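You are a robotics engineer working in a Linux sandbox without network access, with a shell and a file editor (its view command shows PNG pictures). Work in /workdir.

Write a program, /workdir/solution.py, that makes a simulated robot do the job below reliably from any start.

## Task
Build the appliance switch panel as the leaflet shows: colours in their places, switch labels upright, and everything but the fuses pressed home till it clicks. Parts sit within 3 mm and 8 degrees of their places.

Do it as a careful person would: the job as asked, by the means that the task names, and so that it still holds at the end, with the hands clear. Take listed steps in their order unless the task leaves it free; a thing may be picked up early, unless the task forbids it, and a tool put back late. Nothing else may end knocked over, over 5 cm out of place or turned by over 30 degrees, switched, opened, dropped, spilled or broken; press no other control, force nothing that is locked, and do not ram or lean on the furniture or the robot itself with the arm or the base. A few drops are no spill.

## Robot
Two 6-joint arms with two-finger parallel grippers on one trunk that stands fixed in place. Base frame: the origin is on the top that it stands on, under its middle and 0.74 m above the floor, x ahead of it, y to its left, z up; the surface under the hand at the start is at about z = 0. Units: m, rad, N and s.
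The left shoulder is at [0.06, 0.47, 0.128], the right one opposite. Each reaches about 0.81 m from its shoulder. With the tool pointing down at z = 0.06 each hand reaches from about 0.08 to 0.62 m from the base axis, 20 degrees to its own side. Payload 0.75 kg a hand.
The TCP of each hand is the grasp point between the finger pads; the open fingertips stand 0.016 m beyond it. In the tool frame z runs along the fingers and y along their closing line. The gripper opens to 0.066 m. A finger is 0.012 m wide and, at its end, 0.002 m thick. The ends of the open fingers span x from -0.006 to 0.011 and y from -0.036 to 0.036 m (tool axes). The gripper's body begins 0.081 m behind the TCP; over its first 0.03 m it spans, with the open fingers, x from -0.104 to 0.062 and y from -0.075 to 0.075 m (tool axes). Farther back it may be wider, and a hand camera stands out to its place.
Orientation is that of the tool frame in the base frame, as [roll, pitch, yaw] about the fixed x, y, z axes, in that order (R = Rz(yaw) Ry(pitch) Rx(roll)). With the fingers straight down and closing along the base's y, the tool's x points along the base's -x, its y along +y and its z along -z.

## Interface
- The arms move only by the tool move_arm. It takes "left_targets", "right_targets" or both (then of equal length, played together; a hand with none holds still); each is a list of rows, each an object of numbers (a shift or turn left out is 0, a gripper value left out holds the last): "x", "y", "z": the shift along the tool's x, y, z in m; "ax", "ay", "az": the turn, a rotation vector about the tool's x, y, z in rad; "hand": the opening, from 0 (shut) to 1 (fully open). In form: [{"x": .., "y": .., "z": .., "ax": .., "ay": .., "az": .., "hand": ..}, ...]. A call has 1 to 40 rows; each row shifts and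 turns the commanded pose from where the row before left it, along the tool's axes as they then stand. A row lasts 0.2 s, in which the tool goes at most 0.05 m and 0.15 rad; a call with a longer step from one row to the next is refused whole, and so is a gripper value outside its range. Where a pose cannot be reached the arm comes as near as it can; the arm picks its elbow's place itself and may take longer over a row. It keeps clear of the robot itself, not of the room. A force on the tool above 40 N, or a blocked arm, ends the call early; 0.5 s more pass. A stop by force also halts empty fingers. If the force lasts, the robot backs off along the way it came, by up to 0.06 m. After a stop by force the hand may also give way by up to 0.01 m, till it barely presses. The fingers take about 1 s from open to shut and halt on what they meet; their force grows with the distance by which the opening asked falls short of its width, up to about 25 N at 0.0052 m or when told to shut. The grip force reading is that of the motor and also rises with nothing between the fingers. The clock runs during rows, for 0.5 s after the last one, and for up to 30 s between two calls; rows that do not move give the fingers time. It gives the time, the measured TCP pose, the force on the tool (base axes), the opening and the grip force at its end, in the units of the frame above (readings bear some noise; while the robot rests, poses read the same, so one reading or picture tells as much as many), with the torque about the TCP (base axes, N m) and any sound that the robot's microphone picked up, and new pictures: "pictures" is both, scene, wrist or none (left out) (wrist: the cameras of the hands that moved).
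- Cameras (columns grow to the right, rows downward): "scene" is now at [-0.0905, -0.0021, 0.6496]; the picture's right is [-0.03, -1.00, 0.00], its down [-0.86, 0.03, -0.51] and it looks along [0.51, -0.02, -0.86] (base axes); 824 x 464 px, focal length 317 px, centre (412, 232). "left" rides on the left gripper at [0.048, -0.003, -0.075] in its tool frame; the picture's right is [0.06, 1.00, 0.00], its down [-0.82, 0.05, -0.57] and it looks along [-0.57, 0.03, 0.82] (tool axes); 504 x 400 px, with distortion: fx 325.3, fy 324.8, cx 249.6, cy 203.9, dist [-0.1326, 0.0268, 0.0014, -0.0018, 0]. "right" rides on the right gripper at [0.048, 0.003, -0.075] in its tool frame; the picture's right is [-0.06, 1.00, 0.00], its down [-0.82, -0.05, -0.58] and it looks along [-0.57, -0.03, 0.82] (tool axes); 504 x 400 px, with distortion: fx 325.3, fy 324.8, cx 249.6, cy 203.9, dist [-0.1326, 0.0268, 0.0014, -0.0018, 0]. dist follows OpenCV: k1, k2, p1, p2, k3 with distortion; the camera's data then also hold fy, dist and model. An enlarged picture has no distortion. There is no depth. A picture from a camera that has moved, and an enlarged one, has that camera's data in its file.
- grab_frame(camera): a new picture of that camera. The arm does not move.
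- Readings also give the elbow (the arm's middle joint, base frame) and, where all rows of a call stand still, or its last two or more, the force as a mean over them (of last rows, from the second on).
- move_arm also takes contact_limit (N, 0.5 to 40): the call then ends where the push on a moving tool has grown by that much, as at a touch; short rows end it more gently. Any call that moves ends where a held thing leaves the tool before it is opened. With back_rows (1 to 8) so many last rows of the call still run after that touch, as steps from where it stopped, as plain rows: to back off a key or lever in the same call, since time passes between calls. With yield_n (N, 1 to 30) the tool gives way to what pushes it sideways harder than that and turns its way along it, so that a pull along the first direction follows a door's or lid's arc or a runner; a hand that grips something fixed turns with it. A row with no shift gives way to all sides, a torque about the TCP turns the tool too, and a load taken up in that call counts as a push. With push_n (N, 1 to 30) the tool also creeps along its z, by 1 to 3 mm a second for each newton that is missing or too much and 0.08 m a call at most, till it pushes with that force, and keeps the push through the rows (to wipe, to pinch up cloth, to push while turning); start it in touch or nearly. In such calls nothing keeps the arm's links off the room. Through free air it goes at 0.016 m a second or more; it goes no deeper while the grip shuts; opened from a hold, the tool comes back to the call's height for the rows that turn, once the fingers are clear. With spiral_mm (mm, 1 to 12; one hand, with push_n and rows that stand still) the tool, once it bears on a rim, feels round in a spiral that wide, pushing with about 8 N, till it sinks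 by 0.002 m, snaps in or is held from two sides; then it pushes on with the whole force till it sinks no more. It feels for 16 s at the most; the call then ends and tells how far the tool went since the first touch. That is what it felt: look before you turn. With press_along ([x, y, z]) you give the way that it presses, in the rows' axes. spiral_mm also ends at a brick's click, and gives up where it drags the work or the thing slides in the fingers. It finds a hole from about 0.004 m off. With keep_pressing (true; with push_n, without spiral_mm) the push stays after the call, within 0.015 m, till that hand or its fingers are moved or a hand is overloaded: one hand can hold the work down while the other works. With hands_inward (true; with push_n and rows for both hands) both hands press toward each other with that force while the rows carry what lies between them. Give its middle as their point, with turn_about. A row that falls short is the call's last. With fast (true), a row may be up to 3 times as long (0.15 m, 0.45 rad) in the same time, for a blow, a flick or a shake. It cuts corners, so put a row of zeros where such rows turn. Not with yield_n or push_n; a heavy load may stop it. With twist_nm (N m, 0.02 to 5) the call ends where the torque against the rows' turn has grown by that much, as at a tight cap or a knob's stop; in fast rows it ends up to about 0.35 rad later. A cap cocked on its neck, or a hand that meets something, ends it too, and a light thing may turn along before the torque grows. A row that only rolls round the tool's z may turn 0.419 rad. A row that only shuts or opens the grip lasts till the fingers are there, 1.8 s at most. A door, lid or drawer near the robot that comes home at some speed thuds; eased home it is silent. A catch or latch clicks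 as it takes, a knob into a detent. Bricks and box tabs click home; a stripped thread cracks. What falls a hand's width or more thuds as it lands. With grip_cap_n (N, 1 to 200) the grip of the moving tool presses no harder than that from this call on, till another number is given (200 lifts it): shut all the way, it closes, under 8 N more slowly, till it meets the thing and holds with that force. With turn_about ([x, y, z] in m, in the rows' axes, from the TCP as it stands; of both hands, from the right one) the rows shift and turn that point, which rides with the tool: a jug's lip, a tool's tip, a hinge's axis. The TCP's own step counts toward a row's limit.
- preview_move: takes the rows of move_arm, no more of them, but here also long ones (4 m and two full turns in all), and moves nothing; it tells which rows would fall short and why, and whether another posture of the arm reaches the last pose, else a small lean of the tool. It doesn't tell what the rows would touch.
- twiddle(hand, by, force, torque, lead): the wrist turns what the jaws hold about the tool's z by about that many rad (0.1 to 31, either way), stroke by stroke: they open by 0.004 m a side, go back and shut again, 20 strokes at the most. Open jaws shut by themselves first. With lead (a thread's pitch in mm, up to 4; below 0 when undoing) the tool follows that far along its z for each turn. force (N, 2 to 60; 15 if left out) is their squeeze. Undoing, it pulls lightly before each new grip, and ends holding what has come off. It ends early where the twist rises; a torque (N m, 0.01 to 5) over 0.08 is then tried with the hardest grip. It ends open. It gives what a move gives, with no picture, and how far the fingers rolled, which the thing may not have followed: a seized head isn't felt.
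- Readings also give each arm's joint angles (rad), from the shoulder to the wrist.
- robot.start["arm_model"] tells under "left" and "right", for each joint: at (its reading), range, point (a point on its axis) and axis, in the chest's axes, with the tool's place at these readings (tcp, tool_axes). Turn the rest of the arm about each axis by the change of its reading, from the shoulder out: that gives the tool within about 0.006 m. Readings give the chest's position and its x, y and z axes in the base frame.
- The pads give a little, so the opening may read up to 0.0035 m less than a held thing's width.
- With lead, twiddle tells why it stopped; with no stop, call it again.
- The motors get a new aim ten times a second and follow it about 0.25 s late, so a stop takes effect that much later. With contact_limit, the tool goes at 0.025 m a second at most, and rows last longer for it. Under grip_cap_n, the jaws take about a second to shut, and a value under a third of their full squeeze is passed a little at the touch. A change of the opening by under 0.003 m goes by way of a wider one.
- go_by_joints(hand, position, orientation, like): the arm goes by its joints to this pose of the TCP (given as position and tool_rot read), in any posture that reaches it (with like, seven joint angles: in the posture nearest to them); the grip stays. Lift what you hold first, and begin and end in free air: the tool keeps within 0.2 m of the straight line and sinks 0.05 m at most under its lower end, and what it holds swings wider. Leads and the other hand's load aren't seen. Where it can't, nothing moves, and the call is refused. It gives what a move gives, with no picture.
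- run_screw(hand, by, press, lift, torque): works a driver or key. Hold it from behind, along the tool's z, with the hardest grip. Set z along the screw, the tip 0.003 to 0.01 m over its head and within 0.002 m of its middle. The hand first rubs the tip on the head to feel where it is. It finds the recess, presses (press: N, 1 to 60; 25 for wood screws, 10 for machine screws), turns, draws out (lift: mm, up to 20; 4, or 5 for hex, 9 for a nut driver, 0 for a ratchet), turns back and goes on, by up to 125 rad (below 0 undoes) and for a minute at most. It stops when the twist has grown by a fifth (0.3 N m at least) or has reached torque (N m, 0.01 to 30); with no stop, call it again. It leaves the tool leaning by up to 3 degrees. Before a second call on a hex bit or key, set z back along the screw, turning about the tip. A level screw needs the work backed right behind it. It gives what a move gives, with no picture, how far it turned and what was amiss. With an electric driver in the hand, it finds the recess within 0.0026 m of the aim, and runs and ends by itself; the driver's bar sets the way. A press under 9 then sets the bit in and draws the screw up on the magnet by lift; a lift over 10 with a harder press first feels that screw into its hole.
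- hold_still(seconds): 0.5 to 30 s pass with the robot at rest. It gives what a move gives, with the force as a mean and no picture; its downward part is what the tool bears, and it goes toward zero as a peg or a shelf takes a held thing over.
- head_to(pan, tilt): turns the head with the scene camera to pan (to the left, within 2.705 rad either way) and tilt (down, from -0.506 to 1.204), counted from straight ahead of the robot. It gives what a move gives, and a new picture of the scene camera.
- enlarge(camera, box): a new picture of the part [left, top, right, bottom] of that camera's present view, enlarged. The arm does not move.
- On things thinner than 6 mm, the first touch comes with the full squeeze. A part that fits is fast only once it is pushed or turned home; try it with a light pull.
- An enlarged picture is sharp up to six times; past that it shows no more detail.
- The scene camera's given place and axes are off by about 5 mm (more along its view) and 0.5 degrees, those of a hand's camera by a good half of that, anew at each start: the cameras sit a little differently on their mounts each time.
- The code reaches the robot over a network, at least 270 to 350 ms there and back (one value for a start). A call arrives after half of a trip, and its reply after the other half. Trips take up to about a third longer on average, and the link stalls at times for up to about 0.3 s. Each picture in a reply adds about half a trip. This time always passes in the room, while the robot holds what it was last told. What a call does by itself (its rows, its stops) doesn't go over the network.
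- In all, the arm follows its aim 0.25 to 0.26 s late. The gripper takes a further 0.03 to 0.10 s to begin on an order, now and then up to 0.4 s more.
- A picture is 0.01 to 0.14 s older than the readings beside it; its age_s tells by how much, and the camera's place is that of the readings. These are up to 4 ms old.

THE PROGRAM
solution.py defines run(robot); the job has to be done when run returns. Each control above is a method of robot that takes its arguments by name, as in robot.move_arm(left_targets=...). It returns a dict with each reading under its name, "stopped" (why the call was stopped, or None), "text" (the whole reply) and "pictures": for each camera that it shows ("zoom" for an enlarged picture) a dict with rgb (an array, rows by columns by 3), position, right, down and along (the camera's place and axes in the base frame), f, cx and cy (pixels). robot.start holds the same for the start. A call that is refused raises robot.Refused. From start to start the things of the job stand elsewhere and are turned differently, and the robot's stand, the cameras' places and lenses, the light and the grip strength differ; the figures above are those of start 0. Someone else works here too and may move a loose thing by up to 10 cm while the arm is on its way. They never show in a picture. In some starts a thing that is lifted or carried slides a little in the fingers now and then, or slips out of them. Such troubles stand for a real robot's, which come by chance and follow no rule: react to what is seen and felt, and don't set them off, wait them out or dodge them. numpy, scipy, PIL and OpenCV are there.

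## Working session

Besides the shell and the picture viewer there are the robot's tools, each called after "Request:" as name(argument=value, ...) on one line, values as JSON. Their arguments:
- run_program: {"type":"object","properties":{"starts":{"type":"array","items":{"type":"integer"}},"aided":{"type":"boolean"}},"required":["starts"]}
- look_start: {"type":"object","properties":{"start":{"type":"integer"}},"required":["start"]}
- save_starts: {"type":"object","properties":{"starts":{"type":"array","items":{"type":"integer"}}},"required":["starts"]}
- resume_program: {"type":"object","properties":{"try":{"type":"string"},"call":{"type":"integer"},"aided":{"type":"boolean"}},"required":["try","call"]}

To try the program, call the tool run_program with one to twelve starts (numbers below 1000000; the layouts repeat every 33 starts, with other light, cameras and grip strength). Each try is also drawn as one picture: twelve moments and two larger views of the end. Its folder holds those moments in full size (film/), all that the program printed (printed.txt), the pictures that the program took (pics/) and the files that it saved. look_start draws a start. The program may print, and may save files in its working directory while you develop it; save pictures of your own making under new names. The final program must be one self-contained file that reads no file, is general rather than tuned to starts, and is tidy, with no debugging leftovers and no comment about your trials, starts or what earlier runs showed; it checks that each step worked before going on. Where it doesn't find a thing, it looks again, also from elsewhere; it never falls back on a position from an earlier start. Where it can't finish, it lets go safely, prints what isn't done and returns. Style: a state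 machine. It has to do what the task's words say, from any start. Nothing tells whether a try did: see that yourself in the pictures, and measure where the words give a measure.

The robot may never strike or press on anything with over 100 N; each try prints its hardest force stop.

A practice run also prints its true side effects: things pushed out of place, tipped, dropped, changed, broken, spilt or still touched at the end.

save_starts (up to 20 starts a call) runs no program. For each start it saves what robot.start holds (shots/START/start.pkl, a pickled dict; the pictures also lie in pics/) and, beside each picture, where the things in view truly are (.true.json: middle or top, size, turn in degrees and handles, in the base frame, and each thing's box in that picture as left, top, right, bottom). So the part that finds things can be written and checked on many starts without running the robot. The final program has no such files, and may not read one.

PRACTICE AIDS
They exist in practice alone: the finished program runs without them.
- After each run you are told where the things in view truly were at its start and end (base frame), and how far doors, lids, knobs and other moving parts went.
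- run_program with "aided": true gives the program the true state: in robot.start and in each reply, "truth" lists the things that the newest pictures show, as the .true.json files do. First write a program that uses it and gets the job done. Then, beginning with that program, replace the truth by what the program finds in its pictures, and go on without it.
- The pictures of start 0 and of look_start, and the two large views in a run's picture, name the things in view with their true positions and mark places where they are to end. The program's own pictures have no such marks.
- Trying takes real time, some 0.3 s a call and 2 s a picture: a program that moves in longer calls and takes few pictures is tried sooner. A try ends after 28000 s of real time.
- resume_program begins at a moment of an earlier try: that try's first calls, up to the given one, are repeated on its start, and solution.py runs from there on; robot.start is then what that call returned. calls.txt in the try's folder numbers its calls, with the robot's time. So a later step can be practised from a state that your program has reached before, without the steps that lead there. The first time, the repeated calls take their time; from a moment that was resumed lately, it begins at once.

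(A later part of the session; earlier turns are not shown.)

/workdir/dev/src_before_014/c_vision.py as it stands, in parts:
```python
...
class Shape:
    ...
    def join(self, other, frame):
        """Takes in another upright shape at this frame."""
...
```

```bash
cd /workdir; cat dev/lg.sh; N=60 W=130 dev/lg.sh 014_start10 590 665 ; echo; N=40 W=130 dev/lg.sh 014_start10 680 705
```

```text
#!/bin/bash
# lg.sh RUN from to [grep -v pattern]
awk -v a=$2 -v b=$3 '{n=substr($1,2)+0; if(n>=a&&n<=b)print}' /workdir/runs/$1/log.txt | grep -Ev "${4:-^$}" | cut -c1-${W:-130} | sed 's/  */ /g' | head -${N:-70}
[590] creep [ 0.6 0.3 -4. ] > [-0.6 -0.5 -4.9] rel [-1.2 -0.8 13.3 0.2] F [0. 1. 2.]
[591] creep [ 1.2 0.8 -4. ] > [ 0.7 0.8 -4. ] rel [-0.5 0.1 9.3 0.2] F [-0. 0. 2.]
[592] creep [ 0.5 -0.1 -4. ] > [-0. 0.1 -3.8] rel [-0.5 0.2 5.5 0.3] F [ 1. -0. 2.]
[593] creep [ 0.5 -0.2 -4. ] > [ 0.1 0.1 -3.4] rel [-0.4 0.3 2.1 0.3] F [2. 2. 3.]
[594] rel 0.79 0.82 | 0.80 [-0. 0.4 2.1 0.3 -0.4 0.2] F [2. 3. 4.]
[594] insert > release 
[597] release > press 
[599] bear [ 0.2 0.3 -0.2] give 1.11 F [1. 1. 9.]
[600] bear [-0.1 -0. -0.1] give 1.11 F [-2. -2. 10.]
[601] !! heard: snap, pop
[601] bear [-0.2 -0.4 -1.1] give 1.10 F [-1. -2. 15.]
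[602] bear [-0.1 -0. 0. ] give 1.09 F [-2. -3. 17.]
[603] bear [0. 0. 0.] give 1.08 F [-2. -2. 20.]
[604] bear [ 0. 0. -0.1] give 1.08 F [-2. -3. 21.]
[606] creep [0. 0. 8.] > [ 0.1 -0.6 4. ] F [-0. 0. -3.]
[606] press > inspect 
[611] inspect > press share 0.82 [ 0.1 1.2 -1.8 1.3 0. 0. ] 
[613] bear [-0. -0.1 -1. ] give 1.11 F [2. 1. 9.]
[614] bear [0. 0. 0.] give 1.10 F [-1. -2. 7.]
[615] bear [ 0.1 0.1 -0.1] give 1.10 F [ 1. -0. 19.]
[616] bear [-0.1 -0.1 -0.1] give 1.09 F [ 2. 1. 21.]
[617] bear [-0. 0. -0.] give 1.08 F [ 0. 1. 23.]
[618] bear [ 0. -0.1 0. ] give 1.07 F [ 2. 2. 25.]
[619] bear [0. 0. 0.] give 1.07 F [-1. -1. 25.]
[620] bear [0. 0. 0.] give 1.06 F [ 0. -0. 29.]
[622] creep [0. 0. 8.] > [-0.7 -0.4 3.6] F [-0. -0. -2.]
[622] press > inspect 
[627] inspect > press share 0.87 [ 0.1 1.2 -1.7 1.3 0.1 0. ] 
[629] bear [ 0.1 0. -0.3] give 1.11 F [-3. -2. 6.]
[630] bear [0. 0. 0.] give 1.10 F [-2. 0. 12.]
[631] bear [-0. -0. -0.1] give 1.09 F [-4. -2. 12.]
[632] bear [ 0. 0. -0.] give 1.08 F [-2. -0. 20.]
[633] bear [0. 0. 0.] give 1.08 F [-5. -4. 18.]
[634] bear [-0. -0. -0.1] give 1.07 F [-3. 0. 26.]
[635] bear [0. 0. 0.] give 1.06 F [-2. -1. 24.]
[636] bear [ 0.2 0.4 -0. ] give 1.06 F [-2. 0. 33.]
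[637] bear [ 0. -0.1 0. ] give 1.05 F [-3. 0. 32.]
[639] creep [0. 0. 8.] > [ 0.5 -3. 3. ] F [-1. -0. -4.]
[639] press > inspect 
[644] inspect > press share 0.82 [ 0.2 1.2 -1.7 1. -0.1 0. ] 
[646] bear [ 0. -0. -0.1] give 1.11 F [-0. 1. 10.]
[647] bear [-0. -0.1 -0. ] give 1.10 F [ 1. 2. 14.]
[648] bear [ 0. -0. -0.] give 1.10 F [ 1. 3. 14.]
[649] bear [-0. 0.1 -0.1] give 1.09 F [ 0. 3. 20.]
[650] bear [ 0. -0.1 0. ] give 1.08 F [-0. 3. 22.]
[651] bear [ 0. 0. -0.] give 1.07 F [-1. 2. 23.]
[652] bear [0. 0. 0.] give 1.07 F [-1. 0. 22.]
[653] bear [-0.1 0. -0.1] give 1.06 F [-0. 1. 26.]
[654] bear [0. 0. 0.] give 1.05 F [-1. 1. 30.]
[655] bear [-0. -0. 0.] give 1.05 F [-3. -1. 29.]
[657] creep [0. 0. 8.] > [ 0.6 -0. 5.4] F [-0. -0. -3.]
[657] press > inspect 
[659] inspect > audit share 0.84 [ 0.2 1.2 -1.8 1.2 -0.1 0. ] 
[659] audit > survey 

[680] creep [-0.2 -0.9 -4. ] > [-0.2 -0.2 -2.6] rel [0.1 0.7 8.8 0. ] F [1. 0. 1.]
[681] creep [-0.1 -0.7 -4. ] > [ 1.1 -0.4 -3.2] rel [1.2 0.2 5.6 0.1] F [1. 1. 2.]
[682] creep [-1.2 -0.2 -4. ] > [-1.1 1.1 -2.3] rel [0.1 1.3 3.3 0.4] F [0. 1. 2.]
[683] rel 0.67 0.71 0.70 | 0.83 [ 0.2 1. 3.2 -0.5 -0.1 0.4] F [0. 0. 1.]
[683] insert > release 
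[686] release > press 
[688] !! heard: snap, pop, snap
[688] bear [-0.3 -0.1 -0.9] give 1.01 F [-0. -1. 12.]
[689] bear [-0.2 -0.2 -0.1] give 1.01 F [ 0. -2. 10.]
[690] bear [0. 0.1 0. ] give 1.00 F [-1. -3. 12.]
[691] bear [-0. 0. -0.1] give 0.99 F [ 0. -0. 19.]
[692] bear [0. 0. 0.] give 0.98 F [ 1. -2. 16.]
[693] bear [-0. 0. -0.1] give 0.98 F [-0. -1. 25.]
[695] creep [0. 0. 8.] > [-0.5 1.6 6.9] F [ 0. -2. -2.]
[695] press > inspect 
[700] inspect > press share 0.79 [ 0.1 1. -1.4 1.2 -0.4 -0. ] 
[702] bear [-0.1 -0.3 -1.2] give 1.01 F [1. 2. 8.]
[703] bear [ 0.1 0. -0.2] give 1.00 F [ 0. 1. 16.]
[704] bear [ 0. -0. 0.] give 1.00 F [-2. -2. 13.]
[705] bear [-0. 0. -0.1] give 0.99 F [ 1. 0. 20.]
```

```bash
cd /workdir; N=50 W=130 dev/lg.sh 014_start10 806 850 ; echo; N=45 W=130 dev/lg.sh 014_start3 845 885
```

```text
[806] creep [ 0.4 0.2 -4. ] > [-0.1 -0.1 -2.6] rel [-0.5 -0.3 5.1 -0.3] F [1. 1. 3.]
[807] creep [ 0.5 0.3 -4. ] > [ 0.3 0.3 -2.5] rel [-0.2 -0. 2.6 -0.3] F [2. 2. 5.]
[808] rel 0.71 0.77 | 0.83 [-0.1 0.1 2.3 0.4 -0.1 -0.3] F [2. 2. 3.]
[808] insert > release 
[811] release > press 
[813] !! heard: snap
[813] bear [-0.1 -0.4 -1.3] give 0.85 F [ 1. 0. 15.]
[814] !! heard: pop
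[815] creep [0. 0. 8.] > [-1.5 -0.1 9.4] F [-0. 0. -3.]
[815] press > inspect 
[820] inspect > press share 0.78 [ 0.1 0.8 -1.2 1. -0. -0. ] 
[822] bear [ 0.1 0. -0.1] give 0.85 F [-1. -2. 9.]
[823] bear [-0. 0. -0.1] give 0.84 F [-2. -4. 10.]
[824] bear [ 0. -0. -0.] give 0.84 F [ 0. -2. 15.]
[825] !! heard: pop
[825] bear [ 0. -0. -0.1] give 0.83 F [-2. -2. 14.]
[826] bear [-0. 0.1 -0. ] give 0.82 F [-0. -2. 22.]
[827] bear [0. 0. 0.] give 0.82 F [-2. -2. 21.]
[828] bear [-0. 0. -0.1] give 0.81 F [ 2. -1. 29.]
[829] !! heard: snap
[830] creep [0. 0. 8.] > [-1.1 -0.6 9.7] F [ 0. -1. -2.]
[830] press > inspect 
[832] inspect > audit share 0.82 [ 0.1 0.9 -1.2 1. -0.3 -0. ] 
[832] audit > survey 
[832] survey > finish 0 parts, missing [], clutter [[666.0, -644.0], [721.0, 555.0]] 
[833] finish > None 

[847] release > press 
[849] bear [ 0. -0. -0.2] give 1.12 F [0. 0. 6.]
[850] bear [ 0.1 -0.1 -0.3] give 1.11 F [-1. -2. 9.]
[851] !! heard: snap
[851] bear [-0.1 -0.2 -1. ] give 1.11 F [-0. -1. 15.]
[852] !! heard: pop
[853] creep [0. 0. 8.] > [-0.3 1. 6.6] F [ 0. -0. -3.]
[853] press > inspect 
[858] inspect > press share 0.84 [ 0. 0.7 -1.3 1.3 -0.1 -0. ] 
[860] bear [-0.1 -0.1 -1.5] give 1.12 F [ 2. 2. 12.]
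[861] bear [ 0.1 -0.1 0.1] give 1.11 F [-3. -2. 9.]
[862] bear [-0.1 -0. -0.1] give 1.10 F [-2. 0. 12.]
[863] bear [0.1 0. 0. ] give 1.10 F [ 1. 2. 18.]
[864] bear [-0. 0. 0.] give 1.09 F [-3. -2. 17.]
[865] bear [ 0.1 -0. -0.1] give 1.08 F [ 1. 2. 26.]
[866] bear [-0.1 -0. -0. ] give 1.08 F [ 1. 2. 28.]
[867] bear [0.1 0. 0. ] give 1.07 F [-2. -1. 26.]
[868] !! heard: pop
[869] !! heard: snap
[869] creep [0. 0. 8.] > [ 0.8 -0.2 6.6] F [-0. -0. -3.]
[869] press > inspect 
[871] inspect > audit share 0.82 [-0. 0.7 -1.3 1.4 -0. -0. ] 
[871] audit > survey 
[871] survey > finish 0 parts, missing [], clutter [[683.0, -619.0]] 
[872] finish > None 
```

```bash
cd /workdir; cat > dev/pz.py <<'E'
import sys,pickle,numpy as np
np.set_printoptions(linewidth=200,suppress=True,precision=2)
run,side=sys.argv[1],sys.argv[2]
log=pickle.load(open(f'runs/{run}/log.pkl','rb'))
rng=[tuple(map(int,a.split('-'))) for a in sys.argv[3:]]
for d in log:
    if any(a<=d['n']<=b for a,b in rng) and side+'_position' in d:
        print(d['n'],'%.1f'%d['time'],np.array(d[side+'_position'])*1e3,np.array(d[side+'_contact_force']),np.array(d[side+'_moment']),'%.1f'%(d[side+'_grip_width']*1e3),d.get('heard',''))
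E
python3 dev/pz.py 014_start10 right 597-606 612-615 620-622 628-630 685-690 701-704 811-815 821-830; grep -h "inspect >" runs/014_start{0,3,10}/log.txt | tail -70 | awk 'NR%1==0' | grep audit | tail -8 | cut -c1-120
```

```text
597 1416.2 [ 329.6 -102.2  122.8] [-0.6 -0.4 -2.1] [-0.02  0.08  0.01] 7.7 
598 1418.7 [ 328.2 -103.1  113.4] [ 0.  -0.1  4. ] [ 0.03 -0.01  0.01] 7.8 
599 1419.9 [ 328.4 -102.8  113.2] [1.1 1.3 8.7] [-0.13  0.14  0.01] 7.8 
600 1421.1 [ 328.3 -102.8  113.1] [-1.9 -2.1 10. ] [-0.04  0.   -0.02] 7.8 
601 1422.4 [ 328.1 -103.1  112. ] [-1.4 -2.2 15.1] [-0.14  0.11 -0.02] 7.8 snap, pop
602 1423.6 [ 328.  -103.1  112. ] [-2.1 -3.  17.1] [-0.12  0.03  0.02] 7.8 
603 1424.9 [ 328.  -103.1  112. ] [-1.5 -2.1 19.6] [-0.14  0.1   0.02] 7.8 
604 1426.1 [ 328.  -103.1  111.9] [-1.6 -3.1 20.7] [-0.09  0.01 -0.02] 7.8 
605 1427.1 [ 328.1 -103.1  112. ] [-0.7 -1.7 13.3] [-0.26  0.11 -0.01] 7.8 
606 1428.8 [ 328.2 -103.6  116. ] [-0.2  0.  -2.8] [ 0.09 -0.01  0.  ] 7.7 
612 1439.1 [ 328.7 -103.3  113.1] [0.2 0.5 2.8] [-0.16  0.02  0.03] 8.5 
613 1440.4 [ 328.7 -103.4  112.1] [1.7 0.8 8.9] [-0.13  0.13  0.02] 8.5 
614 1441.6 [ 328.7 -103.4  112.1] [-1.3 -2.4  7.4] [ 0.04 -0.03 -0.03] 8.5 
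615 1442.8 [ 328.8 -103.3  112. ] [ 1.  -0.4 18.7] [-0.25  0.18  0.04] 8.5 
620 1449.0 [ 328.7 -103.5  111.9] [ 0.5 -0.5 29.3] [-0.31  0.16  0.01] 8.5 
621 1450.1 [ 328.8 -103.4  112.2] [-1.9 -3.7  1.7] [ 0.07 -0.02  0.01] 8.5 
622 1451.7 [ 328.1 -103.6  115.8] [-0.4 -0.4 -2.5] [ 0.14 -0.02 -0.02] 8.5 
628 1462.0 [ 327.6 -103.9  112.2] [0.  1.  1.6] [-0.02  0.08  0.01] 8.4 
629 1463.3 [ 327.7 -103.9  111.9] [-3.2 -2.   6.4] [ 0.01 -0.02 -0.03] 8.4 
630 1464.5 [ 327.7 -103.9  111.9] [-1.5  0.2 12.5] [-0.11  0.15 -0.02] 8.4 
685 1560.6 [ 328.  -134.4  121.9] [-0.6  0.  -3.6] [ 0.1  -0.03  0.04] 28.3 
686 1562.7 [ 329.5 -133.   122.2] [-2.5 -3.5 -1. ] [0.02 0.01 0.02] 8.4 
687 1565.1 [ 329.5 -131.4  112.9] [0.9 0.3 6. ] [-0.18  0.08  0.03] 8.5 
688 1566.3 [ 329.2 -131.5  112. ] [-0.2 -1.4 11.5] [-0.1   0.11  0.04] 8.5 snap, pop, snap
689 1567.6 [ 329.  -131.7  111.9] [ 0.  -2.  10.5] [-0.05 -0.03 -0.01] 8.5 
690 1568.8 [ 329.  -131.6  111.9] [-1.4 -3.3 12.2] [0.03 0.04 0.02] 8.5 
701 1585.7 [ 329.6 -132.5  113.1] [0.9 1.5 2.2] [-0.06  0.11  0.  ] 8.7 
702 1586.9 [ 329.5 -132.8  111.9] [1.1 1.5 7.6] [-0.11  0.08  0.02] 8.7 
703 1588.1 [ 329.6 -132.8  111.7] [ 0.1  1.3 15.9] [-0.12  0.19 -0.03] 8.7 
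704 1589.4 [ 329.6 -132.8  111.7] [-2.3 -1.8 13. ] [ 0.04  0.05 -0.04] 8.7 
811 1782.6 [ 328.5 -192.9  122.2] [-2.8 -2.3 -0.8] [-0.03  0.03  0.  ] 8.2 
812 1785.0 [ 329.5 -192.   113. ] [1.3 0.1 6.4] [-0.14  0.07  0.  ] 8.2 
813 1786.3 [ 329.4 -192.4  111.7] [ 1.2  0.2 14.9] [-0.24  0.15 -0.01] 8.2 snap
814 1787.3 [ 329.4 -192.5  111.6] [-1.4 -0.7  9.7] [-0.02 -0.03  0.03] 8.2 pop
815 1788.9 [ 327.8 -192.6  121. ] [-0.1  0.1 -3.1] [ 0.1  -0.09  0.03] 8.2 
821 1799.8 [ 328.7 -192.8  111.8] [-0.4 -2.3  4.7] [-0.12  0.12  0.  ] 9.1 
822 1801.0 [ 328.8 -192.8  111.7] [-0.7 -2.1  9.4] [-0.13  0.11 -0.04] 9.1 
823 1802.2 [ 328.8 -192.8  111.6] [-2.3 -3.6 10.3] [-0.01 -0.03 -0.01] 9.1 
824 1803.5 [ 328.8 -192.8  111.6] [ 0.1 -1.5 15.1] [-0.17  0.1   0.01] 9.1 
825 1804.7 [ 328.8 -192.8  111.5] [-1.9 -1.9 14.3] [-0.02 -0.02  0.01] 9.1 pop
826 1805.9 [ 328.8 -192.7  111.5] [-0.1 -1.5 22. ] [-0.24  0.16 -0.01] 9.1 
827 1807.2 [ 328.8 -192.7  111.5] [-1.5 -2.4 20.6] [-0.07  0.   -0.02] 9.1 
828 1808.4 [ 328.8 -192.7  111.4] [ 2.2 -1.3 28.7] [-0.3   0.19  0.01] 9.1 
829 1809.7 [ 328.8 -192.7  111.6] [ 0.  -1.5  7.9] [-0.11  0.01 -0.01] 9.1 snap
830 1811.3 [ 327.6 -193.3  121.3] [ 0.4 -1.1 -2.4] [ 0.07 -0.08 -0.03] 9.1 
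[493] inspect > audit share 0.87 [-0.  -0.2  0.7  0.3 -0.   0. ] 
[519] inspect > audit share 0.85 [ 0.1 -0.4  0.7  0.9 -0.2  0. ] 
[544] inspect > audit share 0.86 [-0.  -0.4  1.6  0.7  0.1 -0. ] 
[569] inspect > audit share 0.87 [-0.1 -0.4  0.7  0.5  0.   0. ] 
[659] inspect > audit share 0.84 [ 0.2  1.2 -1.8  1.2 -0.1  0. ] 
[748] inspect > audit share 0.77 [ 0.1  1.1 -1.2  1.1  0.2 -0. ] 
[783] inspect > audit share 0.77 [ 0.1  0.9 -1.1  1.  -0.4 -0. ] 
[832] inspect > audit share 0.82 [ 0.1  0.9 -1.2  1.  -0.3 -0. ] 
```

```bash
cd /workdir; cat > dev/pz2.py <<'E'
import sys,pickle,re,numpy as np
np.set_printoptions(linewidth=200,suppress=True,precision=1)
for run in sys.argv[1:]:
    log={d['n']:d for d in pickle.load(open(f'runs/{run}/log.pkl','rb'))}
    cur=None
    for l in open(f'runs/{run}/log.txt'):
        m=re.match(r'\[(\d+)\] plan > approach == (.*?) -> .*\| (\w+)',l)
        if m: cur=m.groups()
        m=re.match(r'\[(\d+)\] release > press',l)
        if m:
            n=int(m[1]); s=cur[2]; out=[]
            z0=None
            for k in range(n+1,n+9):
                d=log[k]
                if s+'_position' not in d: continue
                z=d[s+'_position'][2]*1e3; z0=z0 or z
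                if z-z0>2: break
                out.append('%.1f/%.0f%s'%(z-z0,d[s+'_contact_force'][2],'*'+d['heard'] if d.get('heard') else ''))
            print(cur[1][-14:].ljust(14),' '.join(out))
E
python3 dev/pz2.py 014_start0 014_start10 014_start3
```

```text
ey switch yoke 0.0/1 -0.8/9 -0.9/13 -0.9/13 -1.0/14 -1.1/19 -1.1/27 -0.9/12
grey fuse yoke 0.0/2 -2.5/4*snap -2.6/2
orange switch  0.0/2 -1.4/5*snap -1.5/5 -1.3/-1
blue switch    0.0/0 -1.6/3*snap -1.5/0 -1.3/1
green switch   0.0/1 -1.4/11*snap -1.5/12 -1.1/1
yellow switch  0.0/0 -0.4/3 -1.4/4*snap -1.2/3 -1.3/1
orange barrel  0.0/4 -1.3/7*snap -1.2/2 -0.9/0
blue barrel    0.0/2 -1.4/5*snap -1.6/8 -1.2/1
green barrel   0.0/3 -1.2/3*snap -1.1/4 -1.3/0
yellow barrel  0.0/1 -0.2/4 -1.4/7*snap -1.3/3 -0.8/1
e switch cover 0.0/1 -1.3/5*snap -1.3/2
ite fuse cover 0.0/1 -1.5/3*snap -1.4/3
black cap      0.0/8 -0.9/16*snap -0.8/8
black cap      0.0/7 -1.5/12*snap -1.3/7
black cap      0.0/4 -0.2/8 -0.4/10 -1.5/16*snap -1.3/3
black cap      0.0/5 -0.4/10 -1.2/11*snap -1.2/9
ey switch yoke 0.0/5 -1.1/8*snap -1.2/5
grey fuse yoke 0.0/4 -1.1/7*snap -1.1/7
orange switch  0.0/3 -1.5/5*snap -1.5/4 -1.1/6 1.5/-3
blue switch    0.0/2 -3.0/3 -6.0/3*snap, snap -6.0/2 -6.1/3 1.4/-3
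green switch   0.0/-0 -0.9/4 -1.9/9*snap -0.8/-1 -0.4/1
yellow switch  0.0/5 -0.9/5*snap -0.9/2 -0.9/3
orange barrel  0.0/2 -3.0/9*snap -3.1/10 -3.4/11
blue barrel    0.0/5 -1.0/5*snap -1.1/5 -0.9/0
green barrel   0.0/5 -0.8/11*snap -0.8/8 -0.6/1
yellow barrel  0.0/4 -1.1/10*snap -1.0/7 -0.8/1
ite fuse cover 0.0/8*snap 0.0/9
e switch cover 0.0/6 -1.0/12*snap, snap -1.1/9
black cap      0.0/4 -0.2/9 -0.3/10 -1.4/15*snap, pop -1.4/17 -1.4/20 -1.5/21 -1.4/13
black cap      0.0/6 -0.9/12*snap, pop, snap -1.0/10 -1.0/12 -1.1/19 -1.1/16 -1.2/25 -1.0/11
black cap      0.0/4 -1.2/13*snap -1.2/9
black cap      0.0/6 -1.3/15*snap -1.4/10*pop
ey switch yoke 0.0/4 -1.4/7*snap -1.5/6
grey fuse yoke 0.0/3 -1.5/5*snap -1.5/3
blue switch    0.0/2 -3.6/3*snap -3.8/6 -4.0/8
yellow switch  0.0/2 -1.5/4*snap -1.5/4 -1.6/3*pop
orange switch  0.0/1 -1.8/11*snap, snap -1.7/4 -1.3/3
green switch   0.0/1 -1.7/6*snap -1.8/4 -1.5/2
orange barrel  0.0/3 -1.0/4*snap -1.1/6 -1.0/5
blue barrel    0.0/1 -2.7/6*snap -2.8/8 -2.6/3
green barrel   0.0/0 -1.1/3 -2.1/5*snap -2.0/1 -1.9/-1
yellow barrel  0.0/2 -1.2/5*snap -1.2/6 -1.4/8*pop
e switch cover 0.0/2 -1.3/4*snap -1.4/4
ite fuse cover 0.0/2 -1.2/10*snap, snap -1.1/8
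black cap      0.0/3 -1.4/8*snap -1.5/9
black cap      0.0/10 -0.9/14*snap, pop -0.9/13 -0.9/19 -0.9/22 -0.9/19 -0.9/21 -0.6/2
black cap      0.0/2 -0.2/7 -0.4/9 -1.2/13*snap -1.0/2
black cap      0.0/2 -0.2/6 -0.5/9 -1.5/15*snap -1.3/2*pop
```

```bash
cd /workdir; N=30 W=110 dev/lg.sh 014_start3 182 200 'bear|creep'; python3 dev/pz.py 014_start3 left 183-206 265-270 | cut -c1-110; python3 dev/pz.py 014_start3 right 437-460 | cut -c1-110
```

```text
[185] inspect > press share 0.85 [-0.2 -0.4 0.2 -0.3 -0. 0.1] 
[196] press > inspect 
183 494.8 [ 304.  -141.3  105.6] [-4.3  7.  -0.3] [ 0.03 -0.03 -0.02] 39.1 
184 496.8 [ 302.2 -142.3   90.3] [ 1.  -0.2  1.5] [ 0.07  0.03 -0.05] 39.1 
185 498.3 [ 301.  -142.1   87.1] [-1.4  4.   0.8] [-0.08 -0.02  0.07] 33.9 
186 500.1 [ 302.  -142.2   84.3] [-0.1 -0.3  0.6] [ 0.08  0.03 -0.05] 33.9 
187 501.7 [ 302.1 -142.5   82.8] [-1.9  2.3  5.5] [ 0.01 -0.06  0.01] 33.6 
188 503.0 [ 302.2 -142.6   82.6] [-0.5  1.9 12.4] [0.17 0.01 0.01] 33.6 
189 504.2 [ 302.2 -142.7   82.5] [-0.1 -1.2 12.8] [ 0.04 -0.05 -0.02] 33.6 
190 505.4 [ 302.2 -142.7   82.5] [-2.4  4.8 13.1] [-0.16 -0.09  0.05] 33.6 
191 506.7 [ 302.1 -142.7   82.4] [-1.5  1.5 16.8] [-0.07 -0.08  0.01] 33.6 
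192 507.9 [ 302.1 -142.8   82.3] [ 0.8  1.3 25.3] [ 0.13 -0.03 -0.13] 33.6 
193 509.1 [ 302.1 -142.8   82.3] [-2.3  0.8 22.2] [-0.16 -0.16  0.12] 33.6 
194 510.6 [ 302.4 -142.7   82.7] [0.2 0.1 7.1] [ 0.04 -0.02  0.07] 33.6 
195 511.8 [ 301.1 -142.8   82.1] [ 0.1 -1.3  1.6] [ 0.01  0.03 -0.01] 39.6 
196 513.5 [ 301.7 -140.9   89.1] [ 0.3 -0.1 -3.3] [-0.11 -0.04  0.03] 39.6 
197 515.3 [ 301.7 -140.1  107. ] [-0.5 -1.4 -2.2] [-0.06 -0.02  0.02] 39.6 
198 516.8 [ 301.9 -140.   110.9] [ 3.7 -5.7 -1.1] [ 0.09  0.05 -0.03] 65.5 
199 519.4 [ 303.1 -141.2  105.4] [-2.4  3.7  1.7] [0.03 0.   0.01] 38.8 
200 521.5 [ 303.4 -141.3   90.6] [-0.1 -1.8  1.8] [ 0.11  0.04 -0.03] 38.8 
201 523.0 [ 302.5 -142.1   89.2] [-0.2  0.9  2.1] [ 0.13  0.04 -0.03] 33.8 
202 525.0 [ 302.8 -142.5   85.4] [ 0.4 -1.5  2.2] [ 0.11  0.   -0.06] 33.8 
203 527.0 [ 302.9 -143.7   82.6] [-2.2  2.7  5.7] [ 0.16  0.07 -0.09] 34.0 
204 528.3 [ 302.9 -144.1   82.3] [-1.1  1.2 12.3] [ 0.12  0.08 -0.08] 34.2 
205 529.5 [ 302.9 -144.2   82.2] [-3.7  6.8 12.4] [-0.08  0.02  0.01] 34.2 
206 530.7 [ 302.9 -144.2   82.1] [ 0.   2.  18.5] [ 0.19  0.11 -0.12] 34.2 
265 640.9 [298.5 -55.7 107.6] [ 0.4  0.  -1.8] [-0.08 -0.03  0.01] 40.0 
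266 642.3 [298.6 -56.5 110.6] [ 0.   1.2 -2.3] [-0.11 -0.02  0.03] 65.6 
267 650.6 [285.3 623.8 220.9] [4.  2.5 0.9] [-0.01 -0.03 -0.03] 65.6 
437 1020.0 [ 379.4 -138.1  107.5] [-0.8 -0.6 -3.1] [ 0.07 -0.12  0.03] 28.7 
438 1021.6 [ 379.6 -138.4  109.1] [ 0.3 -0.8 -2.5] [ 0.11 -0.04  0.01] 65.9 
439 1024.2 [ 381.  -140.3  106.1] [0.6 1.6 2.4] [-0.11  0.06  0.02] 27.9 
440 1026.7 [ 381.7 -139.8   84.5] [0.7 0.7 2.2] [-0.09  0.07 -0.02] 27.9 
441 1028.1 [ 381.4 -140.5   83.4] [1.1 1.2 1.6] [-0.09  0.04  0.  ] 22.8 
442 1030.1 [ 381.4 -140.7   78.8] [1.  2.1 2.4] [-0.1   0.1  -0.03] 22.8 
443 1031.3 [ 381.3 -141.1   77.5] [0.7 1.6 7.6] [-0.09  0.07  0.02] 22.8 
444 1032.6 [ 381.4 -141.1   77.5] [-1.2 -1.5  9.7] [-0.02 -0.08 -0.01] 22.8 
445 1033.8 [ 381.4 -141.1   77.4] [ 0.7  0.6 17.8] [-0.28  0.11 -0.04] 22.8 
446 1035.1 [ 381.4 -141.1   77.4] [-2.4 -1.4 17.7] [-0.11 -0.04  0.  ] 22.8 
447 1036.4 [ 381.4 -141.1   77.4] [-2.4 -2.2 16.5] [-0.04 -0.12 -0.01] 22.8 
448 1037.8 [ 381.4 -141.1   77.3] [ 0.   0.8 25.3] [-0.34  0.06 -0.07] 22.8 
449 1039.0 [ 381.4 -141.1   77.4] [-1.6 -2.4 23.4] [-0.13 -0.12 -0.03] 22.8 
450 1040.3 [ 381.5 -141.1   77.4] [-1.7 -3.4 21.8] [-0.03 -0.16 -0.04] 22.8 
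451 1041.3 [ 381.4 -141.    77.5] [-0.6 -1.6  5.3] [ 0.05 -0.11 -0.01] 23.1 
452 1042.6 [ 380.7 -141.1   76. ] [1.4 1.2 1. ] [-0.07  0.1  -0.01] 28.9 
453 1044.2 [ 380.8 -140.7   83.3] [-0.2 -0.7 -3.2] [ 0.12 -0.08 -0.04] 28.9 
454 1046.5 [ 381.6 -140.2  108.1] [ 0.1  0.1 -1.8] [ 0.09 -0.07 -0.03] 28.9 
455 1048.1 [ 381.8 -139.8  109.4] [ 1.7  1.9 -1.4] [-0.09  0.04 -0.02] 66.0 
456 1050.7 [ 382.3 -140.6  108.1] [3.8 4.5 1.3] [-0.04  0.11  0.  ] 27.9 
457 1053.3 [ 381.2 -140.4   84.1] [0.5 1.1 2.3] [-0.08  0.1  -0.04] 27.9 
458 1054.8 [ 380.6 -140.1   83.7] [1.7 1.2 2.3] [-0.09  0.05  0.  ] 23.3 
459 1056.6 [ 381.  -140.2   79.1] [0.7 0.5 1.3] [-0.11  0.06 -0.03] 23.3 
460 1057.9 [ 380.9 -140.7   77.4] [0.5 0.6 7.4] [-0.17  0.06 -0.06] 23.3 
```

```bash
cd /workdir; head -50 dev/x7.py; cat dev/c5.py; cat dev/none.py; grep -n "^def " dev/vt.py
```

```text
_ls=leaflet_stages
def leaflet_stages():
    s=_ls(); return [s[0][1:],s[2][:2],s[4][:1],s[5][:1]]
_fin=Job.finish
def finish(self):
    S=self.station; arm=self.move.arm; L=self.link; P=self.panel
    G=self.home()@self.move.grip.tool; rot=tool_rot(tool_heading(G),10*DEG)
    def at(x,y,z,r=rot): return pose(carry(P,np.array([x,y,z])*MM)-r@(TIP-EX*np.clip(r[2,0]*30,-5,5)*MM),r)
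    def exact(T):
        arm.go(T,.004,free=False)
        for _ in range(3):
            m=carry(T,TIP)-arm.tip()
            if norm(m)<1.2*MM: break
            arm.creep(arm.tip(),m,free=False)
    def push(d,step,most,stop,gentle=True):
        n=len(L.sounds); k=0
        while k*step<most and not L.heard(stop,n) and not arm.short: arm.bear(d*step,still=1); k+=1
        say('   pushed',k*step)
        if gentle:
            for _ in range(math.ceil(k/2)+2): arm.bear(-d*step*2)
        return L.heard('pop',n)
    def poke(name,x,y,z,opening,most=16,stop='snap',wide=0):
        say('POKE',name); n=len(L.sounds)
        arm.go(at(x,y,60),.015,hand=(opening+wide)*MM,still=3); exact(at(x,y,z+4))
        if wide: arm.send([],hand=opening*MM,still=1)
        arm.go(at(x,y,z+1),.003,free=False,still=1); push(-EZ,2.5,most,stop)
        arm.creep(arm.tip(),EZ*6*MM,free=False)
        if wide: arm.send([],hand=(opening+wide)*MM)
        arm.go(pose(np.r_[arm.tool()[:2,3],at(x,y,60)[2,3]],rot),.008,free=False); say('RESULT',name,L.sounds[n:]); return L.heard('pop',n)
    def probe():
        poke('cap',37,45,42,8); poke('barrel45',37,45,10,23.2,10,wide=7); poke('barrel15',37,15,10,22.6,10,wide=7); poke('yoke',37,0,8,38,12)
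    def shove(name,x,y,z,d):
        say('SHOVE',name); n=len(L.sounds); d=np.array(d,float)
        p=np.array([x,y,0])-d*(11+(5 if d[1] else 3)+4)
        arm.go(at(*p[:2],60),.015,hand=0,still=4); exact(at(*p[:2],z)); exact(at(*(p+d*3)[:2],z))
        push(d,1.2,26,'pop'); arm.go(at(*p[:2],z),.004,free=False); arm.go(at(*p[:2],60),.008,free=False); say('RESULT',name,L.sounds[n:])
    S.travel(arm,at(37,45,70))
    probe()
    if poke('cap30',37,45,42,8,30,'pop'): probe()
    if poke('yoke end 30',37,-58,8,30,30,'pop'): probe()
    shove('cap x',37,45,35,(-1,0,0)); probe()
    shove('cap y',37,45,35,(0,-1,0)); probe()
    shove('barrel15 x',37,15,16,(-1,0,0)); probe()
    say('PULL'); n=len(L.sounds); arm.go(at(37,45,60),.015,hand=30*MM,still=3); exact(at(37,45,31)); arm.send([],hand=0,still=2); say('gripped',L.sounds[n:])
    arm.creep(arm.tip(),EZ*1.5*MM,free=False); push(EZ,1.5,24,'pop',False); say('RESULT pull',L.sounds[n:])
    arm.send([],hand=30*MM,picture=True,still=2); arm.go(at(37,45,60),.008,free=False); probe()
    return None
Job.finish=finish
exec(open('/workdir/dev/vt.py').read())
import time
class FakeArm(Arm):
    def __init__(s,side): s.side=side; s.shoulder=SH[side]
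def station(s):
    st=Station.__new__(Station); st.calibration=Calibration(); st.arms=[FakeArm('left'),FakeArm('right')]; st.panel=housing_shape(); st.clutter=[]
    T=things(s); y=np.mean([t['centre'][:2] for t in T if 'yoke' in t['name']],0); H=y+(.015,-.235); st.calibration.state[36:38]=H
    st.fixtures={'l':(leaflet_shape(),flat_pose(H[0]+.27,.02)),'f':(fuse_rack_shape(),flat_pose(H[0]+.1,H[1]-.235)),'y':(yoke_rack_shape(),flat_pose(*y))}
    K={k.name:k for k in YOKES+COVERS}; st.parts=[]
    for t in T:
        n=t['name']; k=K.get(n) or (SWITCH if n.endswith('switch') else BARREL if 'barrel' in n else CAP if 'cap' in n else FUSE)
        c='grey' if 'yoke' in n else 'white' if 'cover' in n else 'black' if 'cap' in n else n.split()[0]
        st.parts.append(Part(k,c,flat_pose(*t['centre'][:2],t['foot_top_z'][0],(t['yaw']+90)*DEG)))
    return st
def show(m):
    T=m.frame@m.grip.tool; return '%s t%.0f s%.0f c%.1f'%(m.arm.side[0],math.asin(T[:3,2]@turn(EZ*tool_heading(T))[:,0])/DEG,(m.grip.tool[1,3]-0)*1e3 if m.part.kind.long else 0,m.cost)
for s in map(int,sys.argv[1:]):
    st=station(s); P=Planner(st); out=[]; t0=time.time()
    for step in sum(leaflet_stages(),[]):
        c=[p for p in st.parts if p.kind is step.kind and p.colour==step.colour]
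        if c:
            p=c[0]; txt=step.kind.name.split()[-1][:3]+':'
            for hop in range(3):
                m=P.plan(p,step)
                if m is None: txt+='NONE'; break
                txt+=show(m)
                if m.step: break
                txt+='>'; p.frame=m.goal
            st.parts.remove(p); out.append(txt)
        st.panel.join(step.kind.shape,step.slot)
    print(s,st.housing()[:2,3].round(2),round(time.time()-t0),' | '.join(out),flush=True)

4:def loadpic(run,n):
8:def camframe(p):
10:def loadview(run,n):
12:def overlay(view,items,k=2,crop=False,text=''):
27:def sheet(ims,out='/workdir/dev/m.png',W=1800):
35:def fitdims(mk,D,keys,views,frames,trust=None,reaches=(4,3,2,2,1.5,1.5,1.5),sig=2.0,blockers=None):
59:def loadlog(run): return pickle.load(open(glob.glob(f'/workdir/runs/{run}*/log.pkl')[0],'rb'))
60:def rpose(d,a): return pose(d[a+'_position'],Rotation.from_euler('xyz',d[a+'_tool_rot']).as_matrix())
61:def rjoints(d,a): return np.array(d[a+'_joint angles'])[[0,1,3,4,5,6]]*([-1,1,1,-1,1,-1] if a=='left' else 1)
63:def runpics(run):
77:def fview(f,e,cam):
79:def scat(x,y,c=None,title='',w=300,h=260):
88:def grav(sh,q):
95:def rundir(run): return sorted(glob.glob(f'/workdir/runs/{run}*'))[0]
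96:def unflat(o):
102:def loadfits(run):
106:def pview(d,name,meta,frame):
108:def fitview(f,i=0): return pview(f['dir'],*f['views'][i])
109:def fitblockers(f):
111:def showfits(F,ns,k=1,crop=False,W=2020):
121:def showpics(run,ns,k=1,W=2020):
128:def aims_of(L,a,start):
137:def bigview(s,run='009'):
142:def things(s): return json.load(open(f'/workdir/shots/{s}/pics/000_scene.true.json'))['things']
```

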